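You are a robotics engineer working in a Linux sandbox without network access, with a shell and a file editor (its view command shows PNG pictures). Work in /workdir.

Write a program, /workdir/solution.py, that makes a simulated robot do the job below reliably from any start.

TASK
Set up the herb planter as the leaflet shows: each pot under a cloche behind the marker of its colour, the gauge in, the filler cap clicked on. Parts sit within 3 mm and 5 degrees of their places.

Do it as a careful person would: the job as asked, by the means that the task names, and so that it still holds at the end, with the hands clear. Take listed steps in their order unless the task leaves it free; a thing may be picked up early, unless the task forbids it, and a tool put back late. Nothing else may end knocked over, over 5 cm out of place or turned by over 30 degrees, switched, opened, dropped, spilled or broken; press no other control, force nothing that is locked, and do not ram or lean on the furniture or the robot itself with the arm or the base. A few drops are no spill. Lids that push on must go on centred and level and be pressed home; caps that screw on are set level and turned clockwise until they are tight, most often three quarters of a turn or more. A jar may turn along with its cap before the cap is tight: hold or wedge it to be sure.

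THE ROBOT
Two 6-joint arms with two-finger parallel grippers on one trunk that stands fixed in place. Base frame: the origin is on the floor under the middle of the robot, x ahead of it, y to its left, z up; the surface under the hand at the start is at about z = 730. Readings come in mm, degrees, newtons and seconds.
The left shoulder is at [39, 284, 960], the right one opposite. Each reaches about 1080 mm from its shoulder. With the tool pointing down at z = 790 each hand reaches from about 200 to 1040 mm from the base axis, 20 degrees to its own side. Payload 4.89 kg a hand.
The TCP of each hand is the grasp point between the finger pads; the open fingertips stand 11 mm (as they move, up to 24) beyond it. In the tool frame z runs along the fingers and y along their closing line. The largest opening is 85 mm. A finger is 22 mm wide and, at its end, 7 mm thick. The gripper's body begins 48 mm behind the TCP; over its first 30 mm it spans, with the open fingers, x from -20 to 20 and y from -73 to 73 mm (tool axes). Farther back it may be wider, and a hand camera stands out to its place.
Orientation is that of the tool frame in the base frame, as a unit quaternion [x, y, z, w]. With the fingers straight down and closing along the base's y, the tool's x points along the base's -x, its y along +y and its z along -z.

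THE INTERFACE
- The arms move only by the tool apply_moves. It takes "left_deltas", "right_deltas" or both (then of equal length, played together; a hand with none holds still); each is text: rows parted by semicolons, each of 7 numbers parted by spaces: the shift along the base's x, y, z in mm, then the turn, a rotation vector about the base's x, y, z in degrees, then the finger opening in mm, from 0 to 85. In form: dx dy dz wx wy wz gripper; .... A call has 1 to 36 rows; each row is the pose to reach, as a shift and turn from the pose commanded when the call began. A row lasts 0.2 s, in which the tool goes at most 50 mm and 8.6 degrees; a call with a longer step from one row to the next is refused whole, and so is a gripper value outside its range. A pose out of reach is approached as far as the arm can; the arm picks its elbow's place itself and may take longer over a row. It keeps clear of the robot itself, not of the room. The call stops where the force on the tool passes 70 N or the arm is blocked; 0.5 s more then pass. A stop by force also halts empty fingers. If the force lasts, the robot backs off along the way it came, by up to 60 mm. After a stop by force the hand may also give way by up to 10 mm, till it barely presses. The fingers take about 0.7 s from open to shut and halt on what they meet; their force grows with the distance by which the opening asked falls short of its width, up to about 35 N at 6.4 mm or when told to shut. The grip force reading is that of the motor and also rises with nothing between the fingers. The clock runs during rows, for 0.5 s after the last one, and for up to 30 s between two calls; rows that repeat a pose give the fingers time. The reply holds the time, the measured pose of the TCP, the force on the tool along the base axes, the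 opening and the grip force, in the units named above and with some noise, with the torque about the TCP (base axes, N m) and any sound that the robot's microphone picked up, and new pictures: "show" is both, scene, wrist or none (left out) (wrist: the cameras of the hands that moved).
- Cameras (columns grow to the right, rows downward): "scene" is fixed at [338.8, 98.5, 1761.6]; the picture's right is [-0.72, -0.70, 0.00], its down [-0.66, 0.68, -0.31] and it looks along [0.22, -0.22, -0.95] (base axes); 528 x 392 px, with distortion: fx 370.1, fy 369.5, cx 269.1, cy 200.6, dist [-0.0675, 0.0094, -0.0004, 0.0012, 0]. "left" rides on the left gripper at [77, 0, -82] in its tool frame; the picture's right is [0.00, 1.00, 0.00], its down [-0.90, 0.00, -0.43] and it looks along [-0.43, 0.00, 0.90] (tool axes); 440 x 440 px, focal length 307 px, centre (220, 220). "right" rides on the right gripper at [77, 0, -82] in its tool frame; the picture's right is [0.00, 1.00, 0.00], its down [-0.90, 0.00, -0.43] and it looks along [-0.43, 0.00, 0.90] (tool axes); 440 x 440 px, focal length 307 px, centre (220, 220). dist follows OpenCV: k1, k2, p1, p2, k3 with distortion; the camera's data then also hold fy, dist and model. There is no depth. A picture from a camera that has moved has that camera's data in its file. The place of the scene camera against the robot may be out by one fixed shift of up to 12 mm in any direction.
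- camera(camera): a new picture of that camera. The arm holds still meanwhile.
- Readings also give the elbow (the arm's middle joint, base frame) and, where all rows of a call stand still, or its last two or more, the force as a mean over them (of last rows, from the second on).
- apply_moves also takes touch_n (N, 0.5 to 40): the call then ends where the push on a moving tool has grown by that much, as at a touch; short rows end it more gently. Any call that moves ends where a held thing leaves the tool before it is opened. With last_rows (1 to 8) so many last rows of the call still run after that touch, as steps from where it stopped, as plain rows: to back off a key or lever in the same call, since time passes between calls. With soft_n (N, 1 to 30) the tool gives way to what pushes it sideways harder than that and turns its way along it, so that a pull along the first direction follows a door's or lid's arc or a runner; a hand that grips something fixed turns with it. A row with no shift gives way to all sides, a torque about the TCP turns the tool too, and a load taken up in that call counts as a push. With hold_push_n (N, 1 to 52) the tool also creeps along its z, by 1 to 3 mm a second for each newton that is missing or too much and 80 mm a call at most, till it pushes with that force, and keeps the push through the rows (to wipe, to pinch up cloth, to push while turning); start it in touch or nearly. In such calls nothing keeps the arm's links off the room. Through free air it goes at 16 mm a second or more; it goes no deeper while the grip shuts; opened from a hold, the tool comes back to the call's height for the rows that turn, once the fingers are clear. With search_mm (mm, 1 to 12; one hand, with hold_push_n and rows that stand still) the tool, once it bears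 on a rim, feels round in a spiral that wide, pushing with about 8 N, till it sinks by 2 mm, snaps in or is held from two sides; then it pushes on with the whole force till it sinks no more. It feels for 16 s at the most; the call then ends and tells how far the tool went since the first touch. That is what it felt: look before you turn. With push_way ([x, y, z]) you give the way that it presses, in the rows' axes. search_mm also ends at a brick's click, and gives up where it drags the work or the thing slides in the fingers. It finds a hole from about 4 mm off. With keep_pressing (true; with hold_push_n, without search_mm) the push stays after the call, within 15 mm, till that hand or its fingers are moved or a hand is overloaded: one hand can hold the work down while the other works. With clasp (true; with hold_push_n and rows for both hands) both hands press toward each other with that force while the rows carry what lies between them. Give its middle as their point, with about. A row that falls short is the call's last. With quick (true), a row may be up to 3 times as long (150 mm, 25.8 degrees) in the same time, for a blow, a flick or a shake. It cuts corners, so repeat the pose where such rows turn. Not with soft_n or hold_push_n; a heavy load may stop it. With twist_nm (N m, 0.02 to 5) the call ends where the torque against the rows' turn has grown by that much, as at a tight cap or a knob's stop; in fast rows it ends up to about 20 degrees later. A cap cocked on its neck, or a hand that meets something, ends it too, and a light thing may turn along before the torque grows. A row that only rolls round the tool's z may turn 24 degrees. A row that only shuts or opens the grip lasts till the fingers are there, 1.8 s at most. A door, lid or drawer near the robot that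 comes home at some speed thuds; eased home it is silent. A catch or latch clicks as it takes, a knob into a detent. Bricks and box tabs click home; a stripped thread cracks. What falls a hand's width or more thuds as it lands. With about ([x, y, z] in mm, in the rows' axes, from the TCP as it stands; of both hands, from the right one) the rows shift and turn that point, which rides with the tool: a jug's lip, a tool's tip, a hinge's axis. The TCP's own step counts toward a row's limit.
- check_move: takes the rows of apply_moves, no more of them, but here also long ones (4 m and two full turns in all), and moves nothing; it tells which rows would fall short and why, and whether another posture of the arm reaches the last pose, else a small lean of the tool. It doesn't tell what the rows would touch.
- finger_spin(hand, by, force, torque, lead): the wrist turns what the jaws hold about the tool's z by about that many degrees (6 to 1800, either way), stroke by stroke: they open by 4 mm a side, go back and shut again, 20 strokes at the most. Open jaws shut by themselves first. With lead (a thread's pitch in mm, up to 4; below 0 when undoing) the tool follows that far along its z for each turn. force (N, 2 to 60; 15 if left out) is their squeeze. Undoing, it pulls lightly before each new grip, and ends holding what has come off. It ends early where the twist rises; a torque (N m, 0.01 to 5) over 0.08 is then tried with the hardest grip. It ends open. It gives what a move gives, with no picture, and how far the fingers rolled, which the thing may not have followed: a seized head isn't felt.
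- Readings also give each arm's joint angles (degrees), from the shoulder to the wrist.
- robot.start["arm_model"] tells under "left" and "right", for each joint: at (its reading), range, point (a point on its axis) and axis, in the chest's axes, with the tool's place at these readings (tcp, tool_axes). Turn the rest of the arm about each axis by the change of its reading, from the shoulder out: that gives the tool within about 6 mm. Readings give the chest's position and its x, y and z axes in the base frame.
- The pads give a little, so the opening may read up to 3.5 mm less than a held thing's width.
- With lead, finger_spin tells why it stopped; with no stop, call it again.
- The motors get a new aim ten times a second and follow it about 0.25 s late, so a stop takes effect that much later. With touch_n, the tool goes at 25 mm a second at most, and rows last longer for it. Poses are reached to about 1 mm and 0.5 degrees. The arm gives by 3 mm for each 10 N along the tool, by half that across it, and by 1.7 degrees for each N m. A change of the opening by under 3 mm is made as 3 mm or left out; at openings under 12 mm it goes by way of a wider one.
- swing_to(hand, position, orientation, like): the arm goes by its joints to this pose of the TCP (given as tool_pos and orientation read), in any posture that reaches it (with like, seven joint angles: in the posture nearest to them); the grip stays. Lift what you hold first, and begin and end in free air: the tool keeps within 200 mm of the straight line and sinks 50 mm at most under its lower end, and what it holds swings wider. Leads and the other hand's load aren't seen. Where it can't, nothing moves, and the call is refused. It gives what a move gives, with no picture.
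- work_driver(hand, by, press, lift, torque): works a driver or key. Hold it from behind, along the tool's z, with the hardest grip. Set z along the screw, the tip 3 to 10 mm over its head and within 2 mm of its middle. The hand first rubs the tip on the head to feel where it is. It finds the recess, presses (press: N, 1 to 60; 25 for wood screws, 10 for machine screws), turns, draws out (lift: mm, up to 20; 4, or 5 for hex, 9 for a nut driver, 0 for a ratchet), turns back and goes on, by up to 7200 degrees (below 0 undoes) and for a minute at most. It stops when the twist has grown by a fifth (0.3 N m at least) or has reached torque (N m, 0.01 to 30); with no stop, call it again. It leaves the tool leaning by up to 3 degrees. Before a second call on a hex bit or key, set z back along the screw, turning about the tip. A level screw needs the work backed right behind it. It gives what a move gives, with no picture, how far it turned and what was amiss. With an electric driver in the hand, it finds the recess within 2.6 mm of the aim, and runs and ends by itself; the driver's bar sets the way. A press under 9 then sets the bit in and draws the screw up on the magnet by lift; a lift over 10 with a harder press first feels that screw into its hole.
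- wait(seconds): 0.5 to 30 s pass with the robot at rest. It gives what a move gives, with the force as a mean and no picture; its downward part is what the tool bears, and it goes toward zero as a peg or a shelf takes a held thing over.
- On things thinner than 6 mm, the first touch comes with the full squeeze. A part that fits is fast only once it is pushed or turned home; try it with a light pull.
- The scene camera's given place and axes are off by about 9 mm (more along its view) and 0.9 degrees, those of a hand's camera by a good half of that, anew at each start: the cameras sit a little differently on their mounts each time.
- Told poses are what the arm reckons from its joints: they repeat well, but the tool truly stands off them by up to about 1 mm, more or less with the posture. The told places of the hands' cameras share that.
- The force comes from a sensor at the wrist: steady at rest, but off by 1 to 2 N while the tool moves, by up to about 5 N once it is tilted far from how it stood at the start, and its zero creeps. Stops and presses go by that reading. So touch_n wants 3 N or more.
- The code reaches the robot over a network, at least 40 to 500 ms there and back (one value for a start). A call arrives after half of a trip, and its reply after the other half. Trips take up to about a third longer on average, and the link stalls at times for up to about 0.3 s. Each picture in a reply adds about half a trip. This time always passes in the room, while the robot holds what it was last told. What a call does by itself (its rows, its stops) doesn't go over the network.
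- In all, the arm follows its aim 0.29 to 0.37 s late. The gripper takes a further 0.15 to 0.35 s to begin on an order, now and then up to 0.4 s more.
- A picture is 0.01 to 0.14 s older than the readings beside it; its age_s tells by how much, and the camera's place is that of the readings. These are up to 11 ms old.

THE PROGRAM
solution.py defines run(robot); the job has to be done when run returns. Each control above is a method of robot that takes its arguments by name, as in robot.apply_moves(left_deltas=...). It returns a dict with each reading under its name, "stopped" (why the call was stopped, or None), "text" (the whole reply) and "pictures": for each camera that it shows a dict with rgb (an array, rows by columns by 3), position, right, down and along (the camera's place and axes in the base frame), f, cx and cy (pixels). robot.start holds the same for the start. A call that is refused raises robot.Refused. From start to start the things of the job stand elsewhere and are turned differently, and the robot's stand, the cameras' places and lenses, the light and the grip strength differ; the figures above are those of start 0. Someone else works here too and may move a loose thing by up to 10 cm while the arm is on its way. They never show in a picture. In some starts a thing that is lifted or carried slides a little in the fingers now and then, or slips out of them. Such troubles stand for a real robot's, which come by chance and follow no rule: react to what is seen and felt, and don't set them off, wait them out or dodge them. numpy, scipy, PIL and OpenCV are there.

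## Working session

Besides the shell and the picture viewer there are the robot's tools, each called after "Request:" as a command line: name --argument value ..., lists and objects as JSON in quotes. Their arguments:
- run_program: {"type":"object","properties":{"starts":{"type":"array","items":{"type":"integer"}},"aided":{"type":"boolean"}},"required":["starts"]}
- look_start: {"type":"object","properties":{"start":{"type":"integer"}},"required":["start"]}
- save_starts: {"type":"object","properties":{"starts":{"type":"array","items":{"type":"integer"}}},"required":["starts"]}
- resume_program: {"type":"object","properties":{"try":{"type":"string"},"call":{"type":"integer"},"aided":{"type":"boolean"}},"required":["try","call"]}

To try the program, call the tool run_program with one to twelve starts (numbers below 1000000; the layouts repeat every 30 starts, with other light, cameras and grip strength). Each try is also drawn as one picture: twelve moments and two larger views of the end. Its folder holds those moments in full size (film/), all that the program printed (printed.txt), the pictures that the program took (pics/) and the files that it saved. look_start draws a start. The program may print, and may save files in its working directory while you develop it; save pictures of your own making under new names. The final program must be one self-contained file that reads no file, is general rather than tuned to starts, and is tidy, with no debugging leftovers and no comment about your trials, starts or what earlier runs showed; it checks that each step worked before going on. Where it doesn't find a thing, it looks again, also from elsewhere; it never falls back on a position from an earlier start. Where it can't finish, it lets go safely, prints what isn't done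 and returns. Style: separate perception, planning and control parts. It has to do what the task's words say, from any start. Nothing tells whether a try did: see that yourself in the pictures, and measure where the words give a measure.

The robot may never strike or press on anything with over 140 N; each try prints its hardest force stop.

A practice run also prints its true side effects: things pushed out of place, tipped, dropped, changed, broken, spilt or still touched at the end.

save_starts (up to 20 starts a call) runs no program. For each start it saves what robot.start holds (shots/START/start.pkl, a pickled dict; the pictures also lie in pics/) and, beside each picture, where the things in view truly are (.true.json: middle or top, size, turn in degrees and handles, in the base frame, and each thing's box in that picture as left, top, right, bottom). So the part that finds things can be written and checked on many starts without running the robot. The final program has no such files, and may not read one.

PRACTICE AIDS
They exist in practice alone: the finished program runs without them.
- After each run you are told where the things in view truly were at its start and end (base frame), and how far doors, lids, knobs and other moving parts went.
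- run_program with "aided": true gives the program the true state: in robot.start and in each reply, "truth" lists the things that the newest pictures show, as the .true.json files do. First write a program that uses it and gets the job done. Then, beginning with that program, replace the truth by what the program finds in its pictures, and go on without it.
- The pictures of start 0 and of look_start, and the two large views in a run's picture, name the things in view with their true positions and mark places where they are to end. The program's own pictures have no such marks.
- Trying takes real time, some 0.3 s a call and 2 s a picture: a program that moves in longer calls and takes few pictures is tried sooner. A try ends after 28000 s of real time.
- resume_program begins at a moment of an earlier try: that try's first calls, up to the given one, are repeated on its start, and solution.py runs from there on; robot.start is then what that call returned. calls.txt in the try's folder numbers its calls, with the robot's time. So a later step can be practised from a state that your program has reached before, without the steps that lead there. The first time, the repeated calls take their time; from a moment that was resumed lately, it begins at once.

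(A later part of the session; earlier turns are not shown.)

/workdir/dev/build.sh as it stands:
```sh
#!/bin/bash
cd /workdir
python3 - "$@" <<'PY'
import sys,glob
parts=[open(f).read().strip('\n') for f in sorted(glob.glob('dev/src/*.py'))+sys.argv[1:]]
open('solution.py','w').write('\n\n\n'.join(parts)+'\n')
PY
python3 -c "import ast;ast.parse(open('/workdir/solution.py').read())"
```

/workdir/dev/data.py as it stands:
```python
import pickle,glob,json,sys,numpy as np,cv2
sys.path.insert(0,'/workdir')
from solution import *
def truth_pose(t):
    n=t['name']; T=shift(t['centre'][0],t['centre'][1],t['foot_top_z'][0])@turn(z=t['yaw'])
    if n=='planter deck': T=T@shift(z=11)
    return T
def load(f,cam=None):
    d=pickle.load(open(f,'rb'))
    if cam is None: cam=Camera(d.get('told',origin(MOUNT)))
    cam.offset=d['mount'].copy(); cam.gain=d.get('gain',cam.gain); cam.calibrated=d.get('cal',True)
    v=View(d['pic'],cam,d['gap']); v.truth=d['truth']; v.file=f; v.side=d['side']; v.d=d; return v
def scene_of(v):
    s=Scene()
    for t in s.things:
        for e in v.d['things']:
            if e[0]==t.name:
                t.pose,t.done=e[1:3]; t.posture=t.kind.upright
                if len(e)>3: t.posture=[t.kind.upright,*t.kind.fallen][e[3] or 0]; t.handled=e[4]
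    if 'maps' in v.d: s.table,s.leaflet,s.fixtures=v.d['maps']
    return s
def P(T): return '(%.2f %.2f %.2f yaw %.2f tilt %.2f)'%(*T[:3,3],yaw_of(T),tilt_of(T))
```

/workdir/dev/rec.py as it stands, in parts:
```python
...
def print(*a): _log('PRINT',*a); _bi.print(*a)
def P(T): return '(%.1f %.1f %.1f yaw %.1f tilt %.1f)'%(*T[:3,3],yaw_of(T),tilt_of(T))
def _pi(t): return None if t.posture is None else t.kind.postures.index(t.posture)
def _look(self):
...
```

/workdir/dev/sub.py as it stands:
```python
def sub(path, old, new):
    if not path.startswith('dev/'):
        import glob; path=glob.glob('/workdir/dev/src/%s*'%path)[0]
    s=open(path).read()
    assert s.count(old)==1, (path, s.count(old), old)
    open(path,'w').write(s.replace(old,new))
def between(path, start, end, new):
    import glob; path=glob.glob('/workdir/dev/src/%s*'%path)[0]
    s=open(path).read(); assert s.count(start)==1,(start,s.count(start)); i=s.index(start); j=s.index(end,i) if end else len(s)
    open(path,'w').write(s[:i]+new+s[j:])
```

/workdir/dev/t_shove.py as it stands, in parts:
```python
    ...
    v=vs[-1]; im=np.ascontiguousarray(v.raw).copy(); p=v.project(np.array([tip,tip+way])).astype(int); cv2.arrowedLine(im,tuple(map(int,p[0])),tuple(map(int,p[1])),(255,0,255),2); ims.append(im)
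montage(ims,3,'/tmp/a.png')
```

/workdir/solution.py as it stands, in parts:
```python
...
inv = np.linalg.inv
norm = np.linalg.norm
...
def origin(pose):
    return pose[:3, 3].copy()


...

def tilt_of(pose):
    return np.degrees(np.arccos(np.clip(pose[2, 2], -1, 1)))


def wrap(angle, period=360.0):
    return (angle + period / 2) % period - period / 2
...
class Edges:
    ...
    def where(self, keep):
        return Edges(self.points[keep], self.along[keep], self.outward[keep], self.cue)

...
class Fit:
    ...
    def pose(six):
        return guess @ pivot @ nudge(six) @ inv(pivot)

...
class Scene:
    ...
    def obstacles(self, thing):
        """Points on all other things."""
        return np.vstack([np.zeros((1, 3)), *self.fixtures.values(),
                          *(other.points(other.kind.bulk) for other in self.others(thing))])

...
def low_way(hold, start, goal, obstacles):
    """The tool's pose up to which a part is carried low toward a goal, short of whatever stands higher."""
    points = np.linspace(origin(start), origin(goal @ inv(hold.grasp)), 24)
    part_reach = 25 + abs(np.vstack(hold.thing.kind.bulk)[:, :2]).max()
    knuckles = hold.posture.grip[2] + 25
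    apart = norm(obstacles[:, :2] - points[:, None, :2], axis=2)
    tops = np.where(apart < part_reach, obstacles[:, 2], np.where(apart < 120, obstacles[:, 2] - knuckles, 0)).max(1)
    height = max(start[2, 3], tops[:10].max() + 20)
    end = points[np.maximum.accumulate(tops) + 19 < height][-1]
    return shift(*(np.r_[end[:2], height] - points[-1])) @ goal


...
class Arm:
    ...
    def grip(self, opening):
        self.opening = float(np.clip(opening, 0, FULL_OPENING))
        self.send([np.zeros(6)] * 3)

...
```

```bash
cd /workdir && python3 - <<'E'
import sys,re,glob; sys.path.insert(0,'dev')
from sub import *
T='''def tilt_of(pose):
    return np.degrees(np.arccos(np.clip(pose[2, 2], -1, 1)))


'''
sub('00',T,'')
sub('dev/rec.py','def P(T):',T.rstrip()+'\ndef P(T):')
sub('dev/data.py','def P(T):',T.rstrip()+'\ndef P(T):')
for f in glob.glob('dev/src/*.py'):
    s=open(f).read(); s2=re.sub(r'\btrial(s?)\b',r'option\1',s)
    if s2!=s: open(f,'w').write(s2)
sub('50','''    """The tool's pose up to which a part is carried low toward a goal, short of whatever stands higher."""
    points = np.linspace(origin(start), origin(goal @ inv(hold.grasp)), 24)
    part_reach = 25 + abs(np.vstack(hold.thing.kind.bulk)[:, :2]).max()
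    knuckles = hold.posture.grip[2] + 25
    apart = norm(obstacles[:, :2] - points[:, None, :2], axis=2)
    tops = np.where(apart < part_reach, obstacles[:, 2], np.where(apart < 120, obstacles[:, 2] - knuckles, 0)).max(1)
    height = max(start[2, 3], tops[:10].max() + 20)
    end = points[np.maximum.accumulate(tops) + 19 < height][-1]
''','''    """The tool's pose up to which a part is carried low toward a goal, short of whatever stands higher."""
    points = np.linspace(origin(start), origin(goal @ inv(hold.grasp)), 24)
    apart = norm(obstacles[:, :2] - points[:, None, :2], axis=2)
    part_reach, hand_reach = 25 + abs(np.vstack(hold.thing.kind.bulk)[:, :2]).max(), 120
    over_part, over_hand = obstacles[:, 2] + 20, obstacles[:, 2] - hold.posture.grip[2] - 5
    needed = np.maximum(over_part * (apart < part_reach), over_hand * (apart < hand_reach)).max(1)
    height = max(start[2, 3], *needed[:10])
    end = points[np.maximum.accumulate(needed) < height + 1][-1]
''')
E
dev/build.sh && awk 'length>120{print FILENAME": "FNR}' dev/src/*.py; python3 /tmp/t1.py | tail -11; grep -n "options\?\b" solution.py | grep -vE "options.append|options = \[\]|cheapest_in_reach\(options\)" | cut -c1-140 | head -40; ls runs/028_start70 | grep -v pkl; md5sum solution.py; cp solution.py dev/final_v1.py
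```

```text
the filler cap [843. 169. 774.] -> [ 582. -137.  847.] behind [ 582. -137.  849.]
the red pot [ 857. -455.  774.] -> [570.  73. 774.] behind [570.  73. 849.]
the yellow pot [ 651. -445.  774.] -> [570.  -4. 774.] behind [570.  -4. 849.]
the blue pot [ 737. -455.  774.] -> [570. -80. 774.] behind [570. -80. 849.]
the red marker [673. 171. 775.] -> [552.  94. 804.] behind [519.  73. 850.]
the yellow marker [718. 171. 775.] -> [553.  26. 804.] behind [519.  -5. 853.]
the blue marker [629. 171. 775.] -> [552.  -4. 783.] behind [518. -80. 853.]
the gauge [786. 171. 774.] -> [ 540. -137.  790.] behind [ 540. -137.  852.]
cloche 1 [ 650. -555.  774.] -> [571.  72. 774.] behind [571.  72. 854.]
cloche 2 [ 745. -556.  774.] -> [578. -28. 774.] behind [570.  -4. 890.]
cloche 3 [ 841. -555.  774.] -> [ 582. -100.  774.] behind [570. -80. 890.]
816:def best_fit(shape, views, guesses, *options):
818:    return max((fit_shape(shape, views, guess, *options) for guess in guesses), key=lambda fit: fit.count)
842:    options = np.array(list(itertools.product(steps, steps, steps[::2])))
843:    moved = options @ view.told[:3, :3].T
849:    view.camera.offset = np.r_[options[contrast.argmax()], 0, 0, 0]
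1125:            option = replace(thing, posture=posture)
1126:            masks = [view.mask(thing.colour, option.fallen) & ~view.silhouette(lookalikes, 3) for view in views]
1127:            for ground in self.ground_levels(option)[:None if thing.handled else 1]:
1128:                found = [(replace(option, pose=frame @ posture.frame), score)
1129:                         for frame, score in itertools.islice(seek(option, views, masks, centre, reach, ground), 40)]
1134:        def matched(option):
1135:            matches = [match_shape(view, self.shape(option), option.pose, 3) for view in views]
1136:            return sum((abs(match.errors(option.pose)) < 2.0).sum() for match in matches)
1138:        options = [replace(thing, pose=thing.level_frame @ turn(z=spin) @ thing.posture.frame)
1140:        best = max(options, key=matched)
1141:        return [best, options[options.index(best) - len(options) // 2]]
1150:            for option in self.headings(guess, nearest) if guess.posture.lying else [guess]:
1152:                    fit = self.fit(option, group, 14 if thing.kind.large else 5)
1153:                    if fit.good or (askew and option.fallen and fit.share > 0.25 and fit.count > 40):
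1309:    options = (shift(*(way * inward)) @ pose for way in range(0, 300, 15))
1310:    return next((option for option in options if kinematics.solve(option) is not None), pose)
1344:    """Of options that are each a cost, an arm's kinematics, its poses and a result, the best result in reach."""
1345:    for cost, kinematics, poses, result in sorted(options, key=lambda option: option[0]):
1425:    middle, near, options = points.mean(0), standing_near(obstacles, points.mean(0)), []
1481:    spot, options = np.r_[bare_spot(planter, obstacles), TRAVEL_Z], []
1493:    return min(options, key=lambda option: option[0])[1:] if options else None
1575:    def send(self, rows, **options):
1579:            stopped = self._read(self.robot.apply_moves(**{self.side + "_deltas": text}, **options))["stopped"]
1585:        if stopped and not options:
1643:    def slide(self, travel, step=10.0, **options):
1648:            if self.send(rows + rows[-1:], **options):
calls.txt
film
film.png
log.txt
pics
printed.txt
solution.py
e890f615005f88f721bcb8d7b545f054  solution.py
```

Request:
run_program --starts '[200,201,202,203,204,205,206,207,208,209,210,211]'

```text
start 200: the program ran to its end; ended at 1018 s after 550 calls; force stops 0; side effects: none; picture: runs/029_start200/film.png
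truly, at the start (base frame, mm): planter trough middle [577.0, -283.0, 759.0], turned -11.0 degrees; planter deck middle [695.0, 0.0, 753.0], turned 0.0 degrees; red basil pot middle [786.0, -493.0, 768.0], turned -91.0 degrees; red basil marker middle [623.0, 122.0, 759.0], turned 0.0 degrees; cloche middle [594.0, -600.0, 778.0], turned -91.0 degrees; yellow chives pot middle [596.0, -490.0, 768.0], turned -91.0 degrees; yellow chives marker middle [668.0, 122.0, 759.0], turned 0.0 degrees; cloche middle [689.0, -601.0, 778.0], turned -91.0 degrees; blue parsley pot middle [687.0, -465.0, 768.0], turned -23.0 degrees; blue parsley marker middle [578.0, 122.0, 759.0], turned 0.0 degrees; cloche middle [784.0, -603.0, 778.0], turned -91.0 degrees; water gauge middle [735.0, 122.0, 783.0], turned -90.0 degrees; filler cap middle [805.0, 122.0, 748.0], turned -90.0 degrees; planter deck board middle [695.0, 50.0, 750.0], turned -90.0 degrees; leaflet middle [959.0, -247.0, 863.0], turned -90.0 degrees
truly, at the end (base frame, mm): planter trough middle [420.0, -20.0, 759.0], turned -90.0 degrees; planter deck middle [421.0, -21.0, 794.0], turned -90.0 degrees; red basil pot middle [431.0, 71.0, 778.0], turned -61.0 degrees; red basil marker middle [378.0, 70.0, 811.0], turned -90.0 degrees; cloche middle [430.0, 71.0, 830.0], turned -31.0 degrees; yellow chives pot middle [431.0, -5.0, 778.0], turned -45.0 degrees; yellow chives marker middle [379.0, -5.0, 811.0], turned -90.0 degrees; cloche middle [431.0, -5.0, 830.0], turned -31.0 degrees; blue parsley pot middle [432.0, -81.0, 778.0], turned 112.0 degrees; blue parsley marker middle [379.0, -82.0, 811.0], turned -90.0 degrees; cloche middle [431.0, -81.0, 830.0], turned -31.0 degrees; water gauge middle [401.0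, -138.0, 788.0], turned -89.0 degrees; filler cap middle [443.0, -138.0, 801.0], turned -120.0 degrees; herb pot board middle [690.0, -546.0, 735.0], turned -91.0 degrees
The planter is set up.

start 201: the program ran to its end; ended at 1009 s after 536 calls; force stops 0; side effects: none; picture: runs/029_start201/film.png
truly, at the start (base frame, mm): planter trough middle [706.0, -181.0, 759.0], turned 3.0 degrees; planter deck middle [745.0, 65.0, 753.0], turned -32.0 degrees; red basil pot middle [890.0, -395.0, 768.0], turned -90.0 degrees; red basil marker middle [720.0, 222.0, 759.0], turned 1.0 degrees; cloche middle [700.0, -505.0, 778.0], turned -90.0 degrees; yellow chives pot middle [700.0, -395.0, 768.0], turned -90.0 degrees; yellow chives marker middle [765.0, 222.0, 759.0], turned 1.0 degrees; cloche middle [795.0, -505.0, 778.0], turned -90.0 degrees; blue parsley pot middle [787.0, -406.0, 768.0], turned 34.0 degrees; blue parsley marker middle [675.0, 221.0, 759.0], turned 1.0 degrees; cloche middle [890.0, -505.0, 778.0], turned -90.0 degrees; water gauge middle [832.0, 223.0, 783.0], turned -89.0 degrees; filler cap middle [883.0, 227.0, 748.0], turned -85.0 degrees; herb pot board middle [795.0, -450.0, 735.0], turned -90.0 degrees
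truly, at the end (base frame, mm): planter trough middle [500.0, -102.0, 759.0], turned -90.0 degrees; planter deck middle [499.0, -103.0, 794.0], turned -90.0 degrees; red basil pot middle [510.0, -11.0, 778.0], turned -61.0 degrees; red basil marker middle [457.0, -10.0, 811.0], turned -90.0 degrees; cloche middle [510.0, -86.0, 830.0], turned -45.0 degrees; yellow chives pot middle [509.0, -87.0, 778.0], turned -45.0 degrees; yellow chives marker middle [457.0, -87.0, 811.0], turned -90.0 degrees; cloche middle [509.0, -162.0, 830.0], turned -61.0 degrees; blue parsley pot middle [509.0, -162.0, 778.0], turned 79.0 degrees; blue parsley marker middle [457.0, -162.0, 811.0], turned -89.0 degrees; cloche middle [510.0, -11.0, 830.0], turned -45.0 degrees; water gauge middle [479.0, -219.0, 788.0], turned -105.0 degrees; filler cap middle [521.0, -220.0, 801.0], turned -115.0 degrees
The planter is set up.

start 202: the program ran to its end; ended at 1147 s after 636 calls; force stops 0; side effects: pl tab parsley on the floor; picture: runs/029_start202/film.png
truly, at the start (base frame, mm): planter trough middle [727.0, -253.0, 759.0], turned -128.0 degrees; planter deck middle [795.0, 0.0, 753.0], turned 0.0 degrees; red basil pot middle [909.0, -491.0, 768.0], turned 95.0 degrees; red basil marker middle [723.0, 122.0, 759.0], turned 0.0 degrees; cloche middle [700.0, -605.0, 778.0], turned -90.0 degrees; yellow chives pot middle [700.0, -495.0, 768.0], turned -90.0 degrees; yellow chives marker middle [768.0, 122.0, 759.0], turned 0.0 degrees; cloche middle [795.0, -605.0, 778.0], turned -90.0 degrees; blue parsley pot middle [795.0, -495.0, 768.0], turned -90.0 degrees; blue parsley marker middle [678.0, 122.0, 759.0], turned 0.0 degrees; cloche middle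 [890.0, -605.0, 778.0], turned -90.0 degrees; water gauge middle [835.0, 122.0, 783.0], turned -90.0 degrees; filler cap middle [905.0, 122.0, 748.0], turned -90.0 degrees; planter deck board middle [795.0, 50.0, 750.0], turned -90.0 degrees
truly, at the end (base frame, mm): planter trough middle [499.0, -18.0, 759.0], turned -90.0 degrees; planter deck middle [499.0, -18.0, 794.0], turned -90.0 degrees; red basil pot middle [508.0, 75.0, 778.0], turned 127.0 degrees; red basil marker middle [456.0, 74.0, 811.0], turned -90.0 degrees; cloche middle [508.0, 74.0, 830.0], turned -31.0 degrees; yellow chives pot middle [509.0, -1.0, 778.0], turned -42.0 degrees; yellow chives marker middle [457.0, -2.0, 811.0], turned -90.0 degrees; cloche middle [509.0, -1.0, 830.0], turned -33.0 degrees; blue parsley pot middle [510.0, -78.0, 778.0], turned -78.0 degrees; blue parsley marker middle [322.0, -211.0, 1.0], turned 98.0 degrees; cloche middle [511.0, -78.0, 830.0], turned -45.0 degrees; water gauge middle [480.0, -135.0, 788.0], turned -69.0 degrees; filler cap middle [522.0, -135.0, 801.0], turned -104.0 degrees
the blue marker is nowhere to be seen
Not done: the blue marker is not in its place.

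start 203: the program ran to its end; ended at 1184 s after 610 calls; force stops 0; side effects: none; picture: runs/029_start203/film.png
truly, at the start (base frame, mm): planter trough middle [631.0, -266.0, 759.0], turned 11.0 degrees; planter deck middle [743.0, -27.0, 753.0], turned -1.0 degrees; red basil pot middle [840.0, -545.0, 768.0], turned -90.0 degrees; red basil marker middle [673.0, 96.0, 759.0], turned -1.0 degrees; cloche middle [650.0, -655.0, 778.0], turned -90.0 degrees; yellow chives pot middle [650.0, -545.0, 768.0], turned -90.0 degrees; yellow chives marker middle [718.0, 96.0, 759.0], turned -1.0 degrees; cloche middle [745.0, -655.0, 778.0], turned -90.0 degrees; blue parsley pot middle [762.0, -564.0, 768.0], turned -100.0 degrees; blue parsley marker middle [628.0, 96.0, 759.0], turned -1.0 degrees; cloche middle [840.0, -655.0, 778.0], turned -90.0 degrees; water gauge middle [785.0, 95.0, 783.0], turned -91.0 degrees; filler cap middle [866.0, 82.0, 748.0], turned -67.0 degrees; planter deck board middle [744.0, 23.0, 750.0], turned -91.0 degrees; herb pot board middle [745.0, -600.0, 735.0], turned -90.0 degrees
truly, at the end (base frame, mm): planter trough middle [450.0, -20.0, 759.0], turned 90.0 degrees; planter deck middle [451.0, -19.0, 794.0], turned -90.0 degrees; red basil pot middle [461.0, 72.0, 778.0], turned -46.0 degrees; red basil marker middle [409.0, 72.0, 811.0], turned -91.0 degrees; cloche middle [461.0, -3.0, 830.0], turned -32.0 degrees; yellow chives pot middle [460.0, -3.0, 778.0], turned -135.0 degrees; yellow chives marker middle [409.0, -3.0, 811.0], turned -90.0 degrees; cloche middle [461.0, -78.0, 830.0], turned -30.0 degrees; blue parsley pot middle [461.0, -79.0, 778.0], turned -39.0 degrees; blue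 parsley marker middle [409.0, -80.0, 811.0], turned -90.0 degrees; cloche middle [460.0, 72.0, 830.0], turned -30.0 degrees; water gauge middle [432.0, -136.0, 788.0], turned -90.0 degrees; filler cap middle [473.0, -136.0, 801.0], turned -97.0 degrees; herb pot board middle [745.0, -600.0, 735.0], turned -90.0 degrees
the yellow pot: it slipped out of the fingers
the yellow marker: it slipped out of the fingers
The planter is set up.

start 204: the program ran to its end; ended at 905 s after 569 calls; force stops 0; side effects: none; picture: runs/029_start204/film.png
truly, at the start (base frame, mm): planter trough middle [713.0, -194.0, 759.0], turned 178.0 degrees; planter deck middle [745.0, 50.0, 753.0], turned 0.0 degrees; red basil pot middle [835.0, -450.0, 768.0], turned -88.0 degrees; red basil marker middle [673.0, 172.0, 759.0], turned 0.0 degrees; cloche middle [649.0, -567.0, 778.0], turned -88.0 degrees; yellow chives pot middle [649.0, -439.0, 768.0], turned 55.0 degrees; yellow chives marker middle [718.0, 172.0, 759.0], turned 0.0 degrees; cloche middle [744.0, -564.0, 778.0], turned -88.0 degrees; blue parsley pot middle [740.0, -454.0, 768.0], turned -88.0 degrees; blue parsley marker middle [628.0, 172.0, 759.0], turned 0.0 degrees; cloche middle [839.0, -560.0, 778.0], turned -88.0 degrees; water gauge middle [785.0, 172.0, 783.0], turned -90.0 degrees; filler cap middle [855.0, 172.0, 748.0], turned -90.0 degrees; planter deck board middle [745.0, 100.0, 750.0], turned -90.0 degrees
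truly, at the end (base frame, mm): planter trough middle [449.0, -23.0, 759.0], turned 89.0 degrees; planter deck middle [449.0, -22.0, 794.0], turned -91.0 degrees; red basil pot middle [460.0, 70.0, 778.0], turned -58.0 degrees; red basil marker middle [408.0, 70.0, 811.0], turned -91.0 degrees; cloche middle [460.0, 70.0, 830.0], turned -34.0 degrees; yellow chives pot middle [459.0, -6.0, 778.0], turned 90.0 degrees; yellow chives marker middle [408.0, -6.0, 811.0], turned -91.0 degrees; cloche middle [458.0, -81.0, 830.0], turned -29.0 degrees; blue parsley pot middle [458.0, -82.0, 778.0], turned -44.0 degrees; blue parsley marker middle [406.0, -81.0, 811.0], turned -91.0 degrees; cloche middle [460.0, -7.0, 830.0], turned -29.0 degrees; water gauge middle [427.0, -139.0, 788.0], turned -121.0 degrees; filler cap middle [470.0, -139.0, 801.0], turned -121.0 degrees; herb pot board middle [742.0, -509.0, 735.0], turned -88.0 degrees
the yellow pot: it slipped out of the fingers
The planter is set up.

start 205: the program ran to its end; ended at 1012 s after 560 calls; force stops 0; side effects: none; picture: runs/029_start205/film.png
truly, at the start (base frame, mm): planter trough middle [644.0, -164.0, 759.0], turned 154.0 degrees; planter deck middle [745.0, 50.0, 753.0], turned 0.0 degrees; red basil pot middle [856.0, -455.0, 768.0], turned 20.0 degrees; red basil marker middle [673.0, 172.0, 759.0], turned 0.0 degrees; cloche middle [650.0, -555.0, 778.0], turned -90.0 degrees; yellow chives pot middle [650.0, -445.0, 768.0], turned -90.0 degrees; yellow chives marker middle [718.0, 172.0, 759.0], turned 0.0 degrees; cloche middle [745.0, -555.0, 778.0], turned -90.0 degrees; blue parsley pot middle [736.0, -455.0, 768.0], turned 131.0 degrees; blue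 parsley marker middle [628.0, 172.0, 759.0], turned 0.0 degrees; cloche middle [840.0, -555.0, 778.0], turned -90.0 degrees; water gauge middle [785.0, 172.0, 783.0], turned -90.0 degrees; filler cap middle [843.0, 170.0, 748.0], turned 109.0 degrees; planter deck board middle [745.0, 100.0, 750.0], turned -90.0 degrees
truly, at the end (base frame, mm): planter trough middle [450.0, -19.0, 759.0], turned 90.0 degrees; planter deck middle [451.0, -19.0, 794.0], turned -90.0 degrees; red basil pot middle [460.0, 73.0, 778.0], turned 64.0 degrees; red basil marker middle [409.0, 73.0, 811.0], turned -90.0 degrees; cloche middle [460.0, 73.0, 830.0], turned -30.0 degrees; yellow chives pot middle [460.0, -3.0, 778.0], turned -45.0 degrees; yellow chives marker middle [408.0, -4.0, 811.0], turned -90.0 degrees; cloche middle [461.0, -2.0, 830.0], turned -30.0 degrees; blue parsley pot middle [460.0, -79.0, 778.0], turned 176.0 degrees; blue parsley marker middle [409.0, -79.0, 811.0], turned -90.0 degrees; cloche middle [461.0, -79.0, 830.0], turned -30.0 degrees; water gauge middle [431.0, -136.0, 788.0], turned -105.0 degrees; filler cap middle [473.0, -136.0, 801.0], turned 78.0 degrees; herb pot board middle [745.0, -500.0, 735.0], turned -90.0 degrees
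the red pot: it is not between the fingers
The planter is set up.

start 206: the program ran to its end; ended at 980 s after 553 calls; force stops 0; side effects: none; picture: runs/029_start206/film.png
truly, at the start (base frame, mm): planter trough middle [786.0, -178.0, 759.0], turned -176.0 degrees; planter deck middle [815.0, 22.0, 753.0], turned 169.0 degrees; red basil pot middle [918.0, -445.0, 768.0], turned 167.0 degrees; red basil marker middle [771.0, 150.0, 759.0], turned -1.0 degrees; cloche middle [751.0, -559.0, 778.0], turned -89.0 degrees; yellow chives pot middle [748.0, -449.0, 768.0], turned -89.0 degrees; yellow chives marker middle [816.0, 149.0, 759.0], turned -1.0 degrees; cloche middle [846.0, -557.0, 778.0], turned -89.0 degrees; blue parsley pot middle [843.0, -447.0, 768.0], turned -89.0 degrees; blue parsley marker middle [726.0, 150.0, 759.0], turned -1.0 degrees; cloche middle [941.0, -555.0, 778.0], turned -89.0 degrees; water gauge middle [883.0, 148.0, 783.0], turned -91.0 degrees; filler cap middle [973.0, 143.0, 748.0], turned 164.0 degrees; planter deck board middle [842.0, 77.0, 750.0], turned -91.0 degrees
truly, at the end (base frame, mm): planter trough middle [550.0, -140.0, 759.0], turned 90.0 degrees; planter deck middle [550.0, -141.0, 794.0], turned -90.0 degrees; red basil pot middle [560.0, -49.0, 778.0], turned -163.0 degrees; red basil marker middle [508.0, -48.0, 811.0], turned -90.0 degrees; cloche middle [560.0, -125.0, 830.0], turned -44.0 degrees; yellow chives pot middle [560.0, -125.0, 778.0], turned -59.0 degrees; yellow chives marker middle [508.0, -125.0, 811.0], turned -90.0 degrees; cloche middle [560.0, -201.0, 830.0], turned -44.0 degrees; blue parsley pot middle [560.0, -201.0, 778.0], turned 46.0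 degrees; blue parsley marker middle [508.0, -201.0, 811.0], turned -89.0 degrees; cloche middle [560.0, -49.0, 830.0], turned -44.0 degrees; water gauge middle [530.0, -258.0, 788.0], turned -106.0 degrees; filler cap middle [572.0, -258.0, 801.0], turned 164.0 degrees
The planter is set up.

start 207: the program ran to its end; ended at 1157 s after 693 calls; force stops 0; side effects: none; picture: runs/029_start207/film.png
truly, at the start (base frame, mm): planter trough middle [762.0, -223.0, 759.0], turned -162.0 degrees; planter deck middle [795.0, 0.0, 753.0], turned 0.0 degrees; red basil pot middle [878.0, -516.0, 768.0], turned 41.0 degrees; red basil marker middle [723.0, 122.0, 759.0], turned 0.0 degrees; cloche middle [699.0, -598.0, 778.0], turned -91.0 degrees; yellow chives pot middle [701.0, -488.0, 768.0], turned -91.0 degrees; yellow chives marker middle [768.0, 122.0, 759.0], turned 0.0 degrees; cloche middle [794.0, -599.0, 778.0], turned -91.0 degrees; blue parsley pot middle [796.0, -489.0, 768.0], turned -91.0 degrees; blue parsley marker middle [678.0, 122.0, 759.0], turned 0.0 degrees; cloche middle [889.0, -600.0, 778.0], turned -91.0 degrees; water gauge middle [835.0, 122.0, 783.0], turned -90.0 degrees; filler cap middle [905.0, 122.0, 748.0], turned -90.0 degrees; planter deck board middle [795.0, 50.0, 750.0], turned -90.0 degrees
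truly, at the end (base frame, mm): planter trough middle [500.0, -19.0, 759.0], turned -90.0 degrees; planter deck middle [501.0, -19.0, 794.0], turned -90.0 degrees; red basil pot middle [511.0, 73.0, 778.0], turned 100.0 degrees; red basil marker middle [459.0, 73.0, 811.0], turned -90.0 degrees; cloche middle [511.0, 72.0, 830.0], turned -60.0 degrees; yellow chives pot middle [511.0, -3.0, 778.0], turned -46.0 degrees; yellow chives marker middle [459.0, -3.0, 811.0], turned -90.0 degrees; cloche middle [511.0, -3.0, 830.0], turned -33.0 degrees; blue parsley pot middle [511.0, -79.0, 778.0], turned -46.0 degrees; blue parsley marker middle [459.0, -79.0, 811.0], turned -90.0 degrees; cloche middle [512.0, -78.0, 830.0], turned -48.0 degrees; water gauge middle [481.0, -135.0, 788.0], turned -105.0 degrees; filler cap middle [523.0, -136.0, 801.0], turned -140.0 degrees
the filler cap: it slipped out of the fingers
the yellow pot: it slipped out of the fingers
cloche 1: it slipped out of the fingers
cloche 1: it does not go into its seat
The planter is set up.

start 208: the program ran to its end; ended at 993 s after 568 calls; force stops 0; side effects: none; picture: runs/029_start208/film.png
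truly, at the start (base frame, mm): planter trough middle [541.0, -306.0, 759.0], turned 148.0 degrees; planter deck middle [631.0, -74.0, 753.0], turned -5.0 degrees; red basil pot middle [736.0, -568.0, 768.0], turned 119.0 degrees; red basil marker middle [571.0, 55.0, 759.0], turned -5.0 degrees; cloche middle [550.0, -658.0, 778.0], turned -90.0 degrees; yellow chives pot middle [551.0, -548.0, 768.0], turned -90.0 degrees; yellow chives marker middle [616.0, 50.0, 759.0], turned -5.0 degrees; cloche middle [645.0, -658.0, 778.0], turned -90.0 degrees; blue parsley pot middle [646.0, -548.0, 768.0], turned -90.0 degrees; blue parsley marker middle [527.0, 59.0, 759.0], turned -5.0 degrees; cloche middle [740.0, -659.0, 778.0], turned -90.0 degrees; water gauge middle [683.0, 44.0, 783.0], turned -95.0 degrees; filler cap middle [753.0, 37.0, 748.0], turned -95.0 degrees; planter deck board middle [636.0, -24.0, 750.0], turned -95.0 degrees
truly, at the end (base frame, mm): planter trough middle [362.0, -17.0, 759.0], turned -90.0 degrees; planter deck middle [362.0, -17.0, 794.0], turned -90.0 degrees; red basil pot middle [372.0, 74.0, 778.0], turned 164.0 degrees; red basil marker middle [320.0, 74.0, 811.0], turned -90.0 degrees; cloche middle [372.0, 75.0, 830.0], turned 0.0 degrees; yellow chives pot middle [372.0, -2.0, 778.0], turned -30.0 degrees; yellow chives marker middle [320.0, -2.0, 811.0], turned -89.0 degrees; cloche middle [373.0, -1.0, 830.0], turned -16.0 degrees; blue parsley pot middle [372.0, -77.0, 778.0], turned -31.0 degrees; blue parsley marker middle [321.0, -78.0, 811.0], turned -90.0 degrees; cloche middle [373.0, -77.0, 830.0], turned -30.0 degrees; water gauge middle [342.0, -134.0, 788.0], turned -95.0 degrees; filler cap middle [385.0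, -134.0, 801.0], turned -109.0 degrees; herb pot board middle [645.0, -603.0, 735.0], turned -90.0 degrees
the filler cap: it is not between the fingers
The planter is set up.

start 209: the program ran to its end; ended at 872 s after 543 calls; force stops 0; side effects: none; picture: runs/029_start209/film.png
truly, at the start (base frame, mm): planter trough middle [617.0, -211.0, 759.0], turned -166.0 degrees; planter deck middle [695.0, 0.0, 753.0], turned 0.0 degrees; red basil pot middle [790.0, -495.0, 768.0], turned -90.0 degrees; cloche middle [600.0, -605.0, 778.0], turned -90.0 degrees; yellow chives pot middle [600.0, -495.0, 768.0], turned -90.0 degrees; yellow chives marker middle [668.0, 122.0, 759.0], turned 0.0 degrees; cloche middle [695.0, -605.0, 778.0], turned -90.0 degrees; blue parsley pot middle [703.0, -479.0, 768.0], turned 7.0 degrees; cloche middle [790.0, -605.0, 778.0], turned -90.0 degrees; water gauge middle [735.0, 122.0, 783.0], turned -90.0 degrees; filler cap middle [805.0, 122.0, 748.0], turned -90.0 degrees; planter deck board middle [695.0, 50.0, 750.0], turned -90.0 degrees; leaflet middle [962.0, -248.0, 863.0], turned -90.0 degrees; herb pot board middle [695.0, -550.0, 735.0], turned -90.0 degrees
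truly, at the end (base frame, mm): planter trough middle [419.0, -24.0, 759.0], turned 90.0 degrees; planter deck middle [420.0, -24.0, 794.0], turned -90.0 degrees; red basil pot middle [430.0, 67.0, 778.0], turned -60.0 degrees; red basil marker middle [378.0, 67.0, 811.0], turned -90.0 degrees; cloche middle [430.0, 67.0, 830.0], turned -15.0 degrees; yellow chives pot middle [430.0, -8.0, 778.0], turned -46.0 degrees; yellow chives marker middle [378.0, -8.0, 811.0], turned -90.0 degrees; cloche middle [430.0, -84.0, 830.0], turned -30.0 degrees; blue parsley pot middle [430.0, -85.0, 778.0], turned 52.0 degrees; blue parsley marker middle [378.0, -84.0, 811.0], turned -90.0 degrees; cloche middle [430.0, -9.0, 830.0], turned -30.0 degrees; water gauge middle [400.0, -142.0, 788.0], turned -90.0 degrees; filler cap middle [441.0, -141.0, 801.0], turned -105.0 degrees; herb pot board middle [695.0, -550.0, 735.0], turned -90.0 degrees
The planter is set up.

start 210: the program ran to its end; ended at 979 s after 577 calls; force stops 0; side effects: none; picture: runs/029_start210/film.png
truly, at the start (base frame, mm): planter trough middle [624.0, -266.0, 759.0], turned -151.0 degrees; planter deck middle [645.0, 0.0, 753.0], turned 0.0 degrees; red basil pot middle [739.0, -476.0, 768.0], turned -42.0 degrees; red basil marker middle [573.0, 122.0, 759.0], turned 0.0 degrees; cloche middle [550.0, -605.0, 778.0], turned -90.0 degrees; yellow chives pot middle [550.0, -495.0, 768.0], turned -90.0 degrees; yellow chives marker middle [618.0, 122.0, 759.0], turned 0.0 degrees; cloche middle [645.0, -605.0, 778.0], turned -90.0 degrees; blue parsley pot middle [645.0, -495.0, 768.0], turned -90.0 degrees; blue parsley marker middle [528.0, 122.0, 759.0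], turned 0.0 degrees; cloche middle [740.0, -605.0, 778.0], turned -90.0 degrees; water gauge middle [685.0, 122.0, 783.0], turned -90.0 degrees; filler cap middle [755.0, 122.0, 748.0], turned -90.0 degrees; leaflet middle [910.0, -250.0, 863.0], turned -90.0 degrees; planter deck board middle [645.0, 50.0, 750.0], turned -90.0 degrees; herb pot board middle [645.0, -550.0, 735.0], turned -90.0 degrees
truly, at the end (base frame, mm): planter trough middle [380.0, -18.0, 759.0], turned 90.0 degrees; planter deck middle [380.0, -17.0, 794.0], turned -90.0 degrees; red basil pot middle [390.0, 74.0, 778.0], turned -13.0 degrees; red basil marker middle [339.0, 75.0, 811.0], turned -90.0 degrees; cloche middle [391.0, -1.0, 830.0], turned -34.0 degrees; yellow chives pot middle [390.0, -1.0, 778.0], turned -32.0 degrees; yellow chives marker middle [338.0, -1.0, 811.0], turned -90.0 degrees; cloche middle [391.0, 74.0, 830.0], turned -15.0 degrees; blue parsley pot middle [391.0, -78.0, 778.0], turned -45.0 degrees; blue parsley marker middle [338.0, -77.0, 811.0], turned -90.0 degrees; cloche middle [391.0, -78.0, 830.0], turned -31.0 degrees; water gauge middle [360.0, -134.0, 788.0], turned -90.0 degrees; filler cap middle [402.0, -135.0, 801.0], turned -120.0 degrees; herb pot board middle [645.0, -550.0, 735.0], turned -90.0 degrees
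cloche 1: it slipped out of the fingers
The planter is set up.

start 211: the program ran to its end; ended at 1049 s after 657 calls; force stops 0; side effects: none; picture: runs/029_start211/film.png
truly, at the start (base frame, mm): planter trough middle [792.0, -223.0, 759.0], turned 142.0 degrees; planter deck middle [795.0, 50.0, 753.0], turned 0.0 degrees; red basil pot middle [879.0, -430.0, 768.0], turned -21.0 degrees; red basil marker middle [723.0, 172.0, 759.0], turned 0.0 degrees; cloche middle [700.0, -555.0, 778.0], turned -90.0 degrees; yellow chives pot middle [700.0, -445.0, 768.0], turned -90.0 degrees; yellow chives marker middle [768.0, 172.0, 759.0], turned 0.0 degrees; cloche middle [794.0, -543.0, 778.0], turned 136.0 degrees; blue parsley pot middle [795.0, -445.0, 768.0], turned -90.0 degrees; blue parsley marker middle [678.0, 172.0, 759.0], turned 0.0 degrees; cloche middle [890.0, -555.0, 778.0], turned -90.0 degrees; water gauge middle [835.0, 172.0, 783.0], turned -90.0 degrees; filler cap middle [909.0, 160.0, 748.0], turned 83.0 degrees; planter deck board middle [795.0, 100.0, 750.0], turned -90.0 degrees
truly, at the end (base frame, mm): planter trough middle [499.0, -21.0, 759.0], turned 90.0 degrees; planter deck middle [498.0, -21.0, 794.0], turned -90.0 degrees; red basil pot middle [508.0, 71.0, 778.0], turned 9.0 degrees; red basil marker middle [457.0, 71.0, 811.0], turned -90.0 degrees; cloche middle [509.0, 71.0, 830.0], turned -30.0 degrees; yellow chives pot middle [508.0, -6.0, 778.0], turned -45.0 degrees; yellow chives marker middle [457.0, -5.0, 811.0], turned -90.0 degrees; cloche middle [509.0, -6.0, 830.0], turned -170.0 degrees; blue parsley pot middle [508.0, -81.0, 778.0], turned -45.0 degrees; blue parsley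 marker middle [456.0, -82.0, 811.0], turned -89.0 degrees; cloche middle [508.0, -82.0, 830.0], turned 104.0 degrees; water gauge middle [479.0, -139.0, 788.0], turned -105.0 degrees; filler cap middle [520.0, -138.0, 801.0], turned 52.0 degrees
cloche 2: it slipped out of the fingers
cloche 3: it slipped out of the fingers
The planter is set up.
```

```bash
cd /workdir; md5sum solution.py; ls runs/029_start202 runs/029_start202/pics | head -20; ls runs/029_start202/pics/*.png | wc -l; grep -n camera runs/029_start202/calls.txt | awk '{printf "%s:%s ", NR, $2}' | fold -w 200 | tail -6
```

```text
e890f615005f88f721bcb8d7b545f054  solution.py
runs/029_start202:
calls.txt
film
film.png
pics
printed.txt
solution.py

runs/029_start202/pics:
000_left.json
000_left.png
000_right.json
000_right.png
000_scene.json
000_scene.png
004_left.json
004_left.png
006_left.json
006_left.png
009_left.json
180
6.4 71:466.8 72:469.8 73:480.4 74:482.5 75:495.9 76:497.7 77:507.5 78:516.0 79:517.9 80:522.2 81:525.2 82:532.5 83:534.5 84:548.2 85:550.1 86:559.8 87:568.5 88:570.1 89:574.5 90:577.7 91:588.3 92:590.
5 93:604.2 94:606.2 95:615.9 96:624.5 97:626.2 98:630.5 99:632.7 100:643.3 101:645.5 102:657.6 103:659.6 104:672.5 105:681.1 106:682.8 107:685.3 108:687.4 109:698.5 110:701.0 111:711.6 112:713.7 113:7
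30.1 114:732.0 115:741.8 116:749.1 117:750.7 118:757.8 119:759.6 120:770.1 121:772.4 122:788.7 123:792.4 124:802.0 125:809.3 126:810.9 127:817.3 128:819.6 129:830.1 130:832.8 131:848.8 132:851.4 133:8
61.1 134:868.4 135:870.1 136:873.1 137:875.2 138:879.6 139:884.6 140:890.0 141:894.5 142:902.5 143:907.5 144:916.4 145:919.5 146:922.4 147:925.4 148:933.5 149:936.5 150:939.6 151:942.7 152:975.5 153:9
80.0 154:987.8 155:992.9 156:1000.5 157:1003.6 158:1006.5 159:1009.5 160:1016.1 161:1019.2 162:1022.2 163:1025.3 164:1057.9 165:1062.4 166:1070.5 167:1075.6 168:1083.8 169:1086.9 170:1089.8 171:1092.8
 172:1100.2 173:1103.3 174:1106.3 175:1109.4 176:1140.0 177:1142.1 
```

```bash
cd /workdir && cat > dev/sheet.py <<'E'
"""sheet.py run first last cols size : montage of the program's pictures (1-based camera-call index)"""
import sys,glob,cv2,numpy as np,os
run,a,b,cols,size=sys.argv[1],*map(int,sys.argv[2:6])
fs=[f for f in sorted(glob.glob(run+'/pics/*.png'),key=lambda f:int(os.path.basename(f).split('_')[0])) if not os.path.basename(f).startswith('000')][a-1:b]
ims=[]
for f in fs:
    im=cv2.resize(cv2.imread(f),(size,size),interpolation=cv2.INTER_AREA); cv2.putText(im,os.path.basename(f)[:-4],(3,14),0,0.5,(255,255,255),1); ims.append(im)
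while len(ims)%cols: ims.append(np.zeros_like(ims[0]))
cv2.imwrite('/tmp/a.png',np.vstack([np.hstack(ims[i:i+cols]) for i in range(0,len(ims),cols)]))
E
python3 dev/sheet.py runs/029_start202 88 107 5 260
```

```text
(no output)
```

View /tmp/a.png

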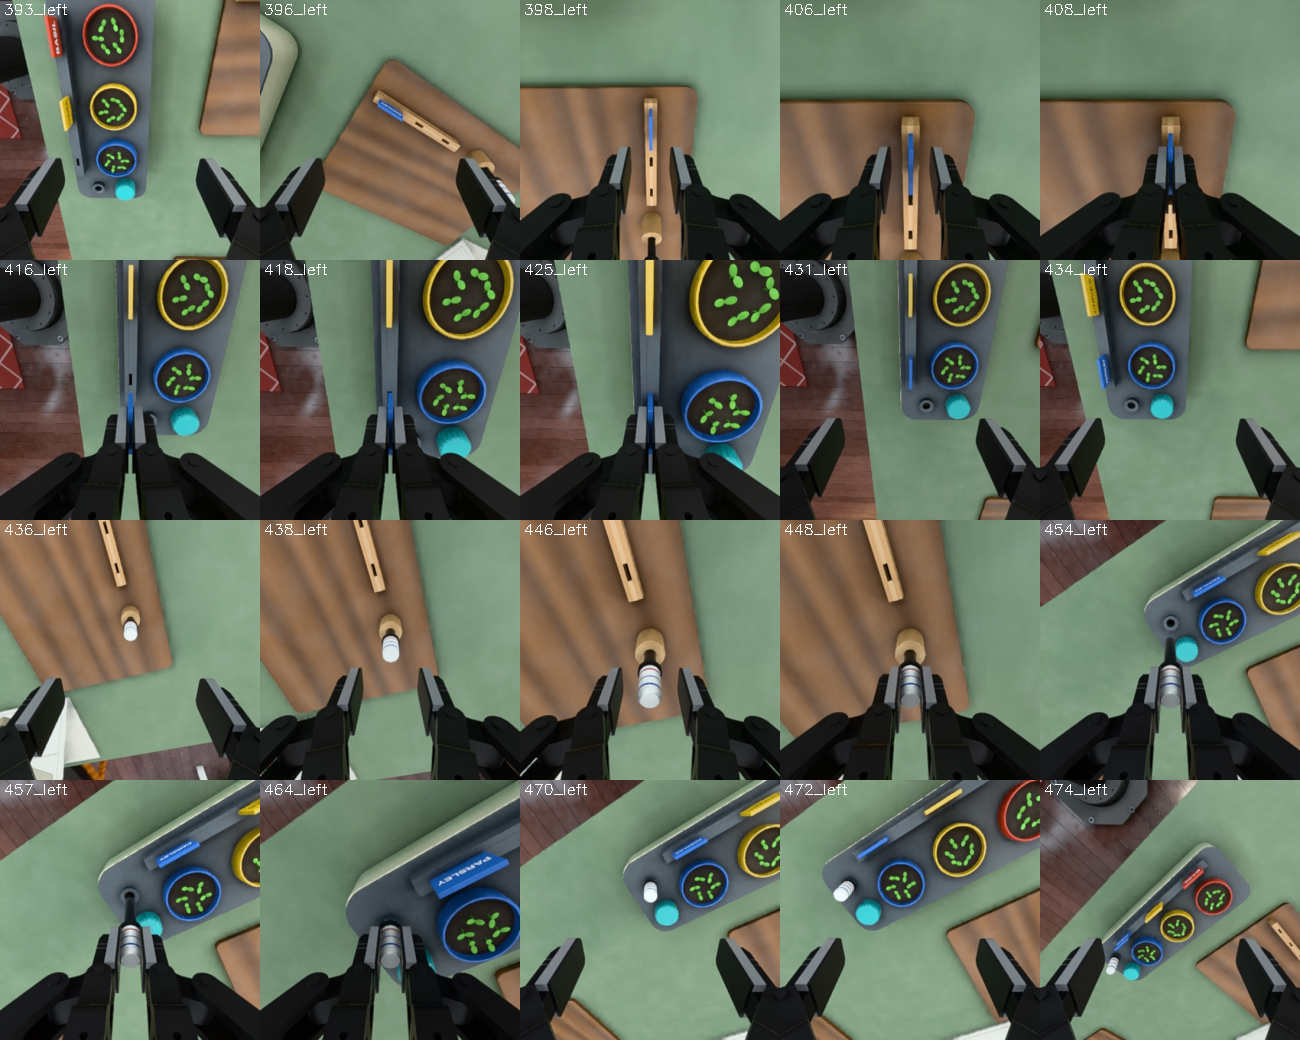

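```bash
cd /workdir && md5sum solution.py dev/final_v1.py && cat dev/sheet.py && cat runs/029_start202/printed.txt && ls runs/029_start202 && python3 dev/sheet.py runs/029_start202 108 137 6 300
```

```text
e890f615005f88f721bcb8d7b545f054  solution.py
e890f615005f88f721bcb8d7b545f054  dev/final_v1.py
"""sheet.py run first last cols size : montage of the program's pictures (1-based camera-call index)"""
import sys,glob,cv2,numpy as np,os
run,a,b,cols,size=sys.argv[1],*map(int,sys.argv[2:6])
fs=[f for f in sorted(glob.glob(run+'/pics/*.png'),key=lambda f:int(os.path.basename(f).split('_')[0])) if not os.path.basename(f).startswith('000')][a-1:b]
ims=[]
for f in fs:
    im=cv2.resize(cv2.imread(f),(size,size),interpolation=cv2.INTER_AREA); cv2.putText(im,os.path.basename(f)[:-4],(3,14),0,0.5,(255,255,255),1); ims.append(im)
while len(ims)%cols: ims.append(np.zeros_like(ims[0]))
cv2.imwrite('/tmp/a.png',np.vstack([np.hstack(ims[i:i+cols]) for i in range(0,len(ims),cols)]))
the blue marker is nowhere to be seen
Not done: the blue marker is not in its place.
calls.txt
film
film.png
pics
printed.txt
solution.py
```

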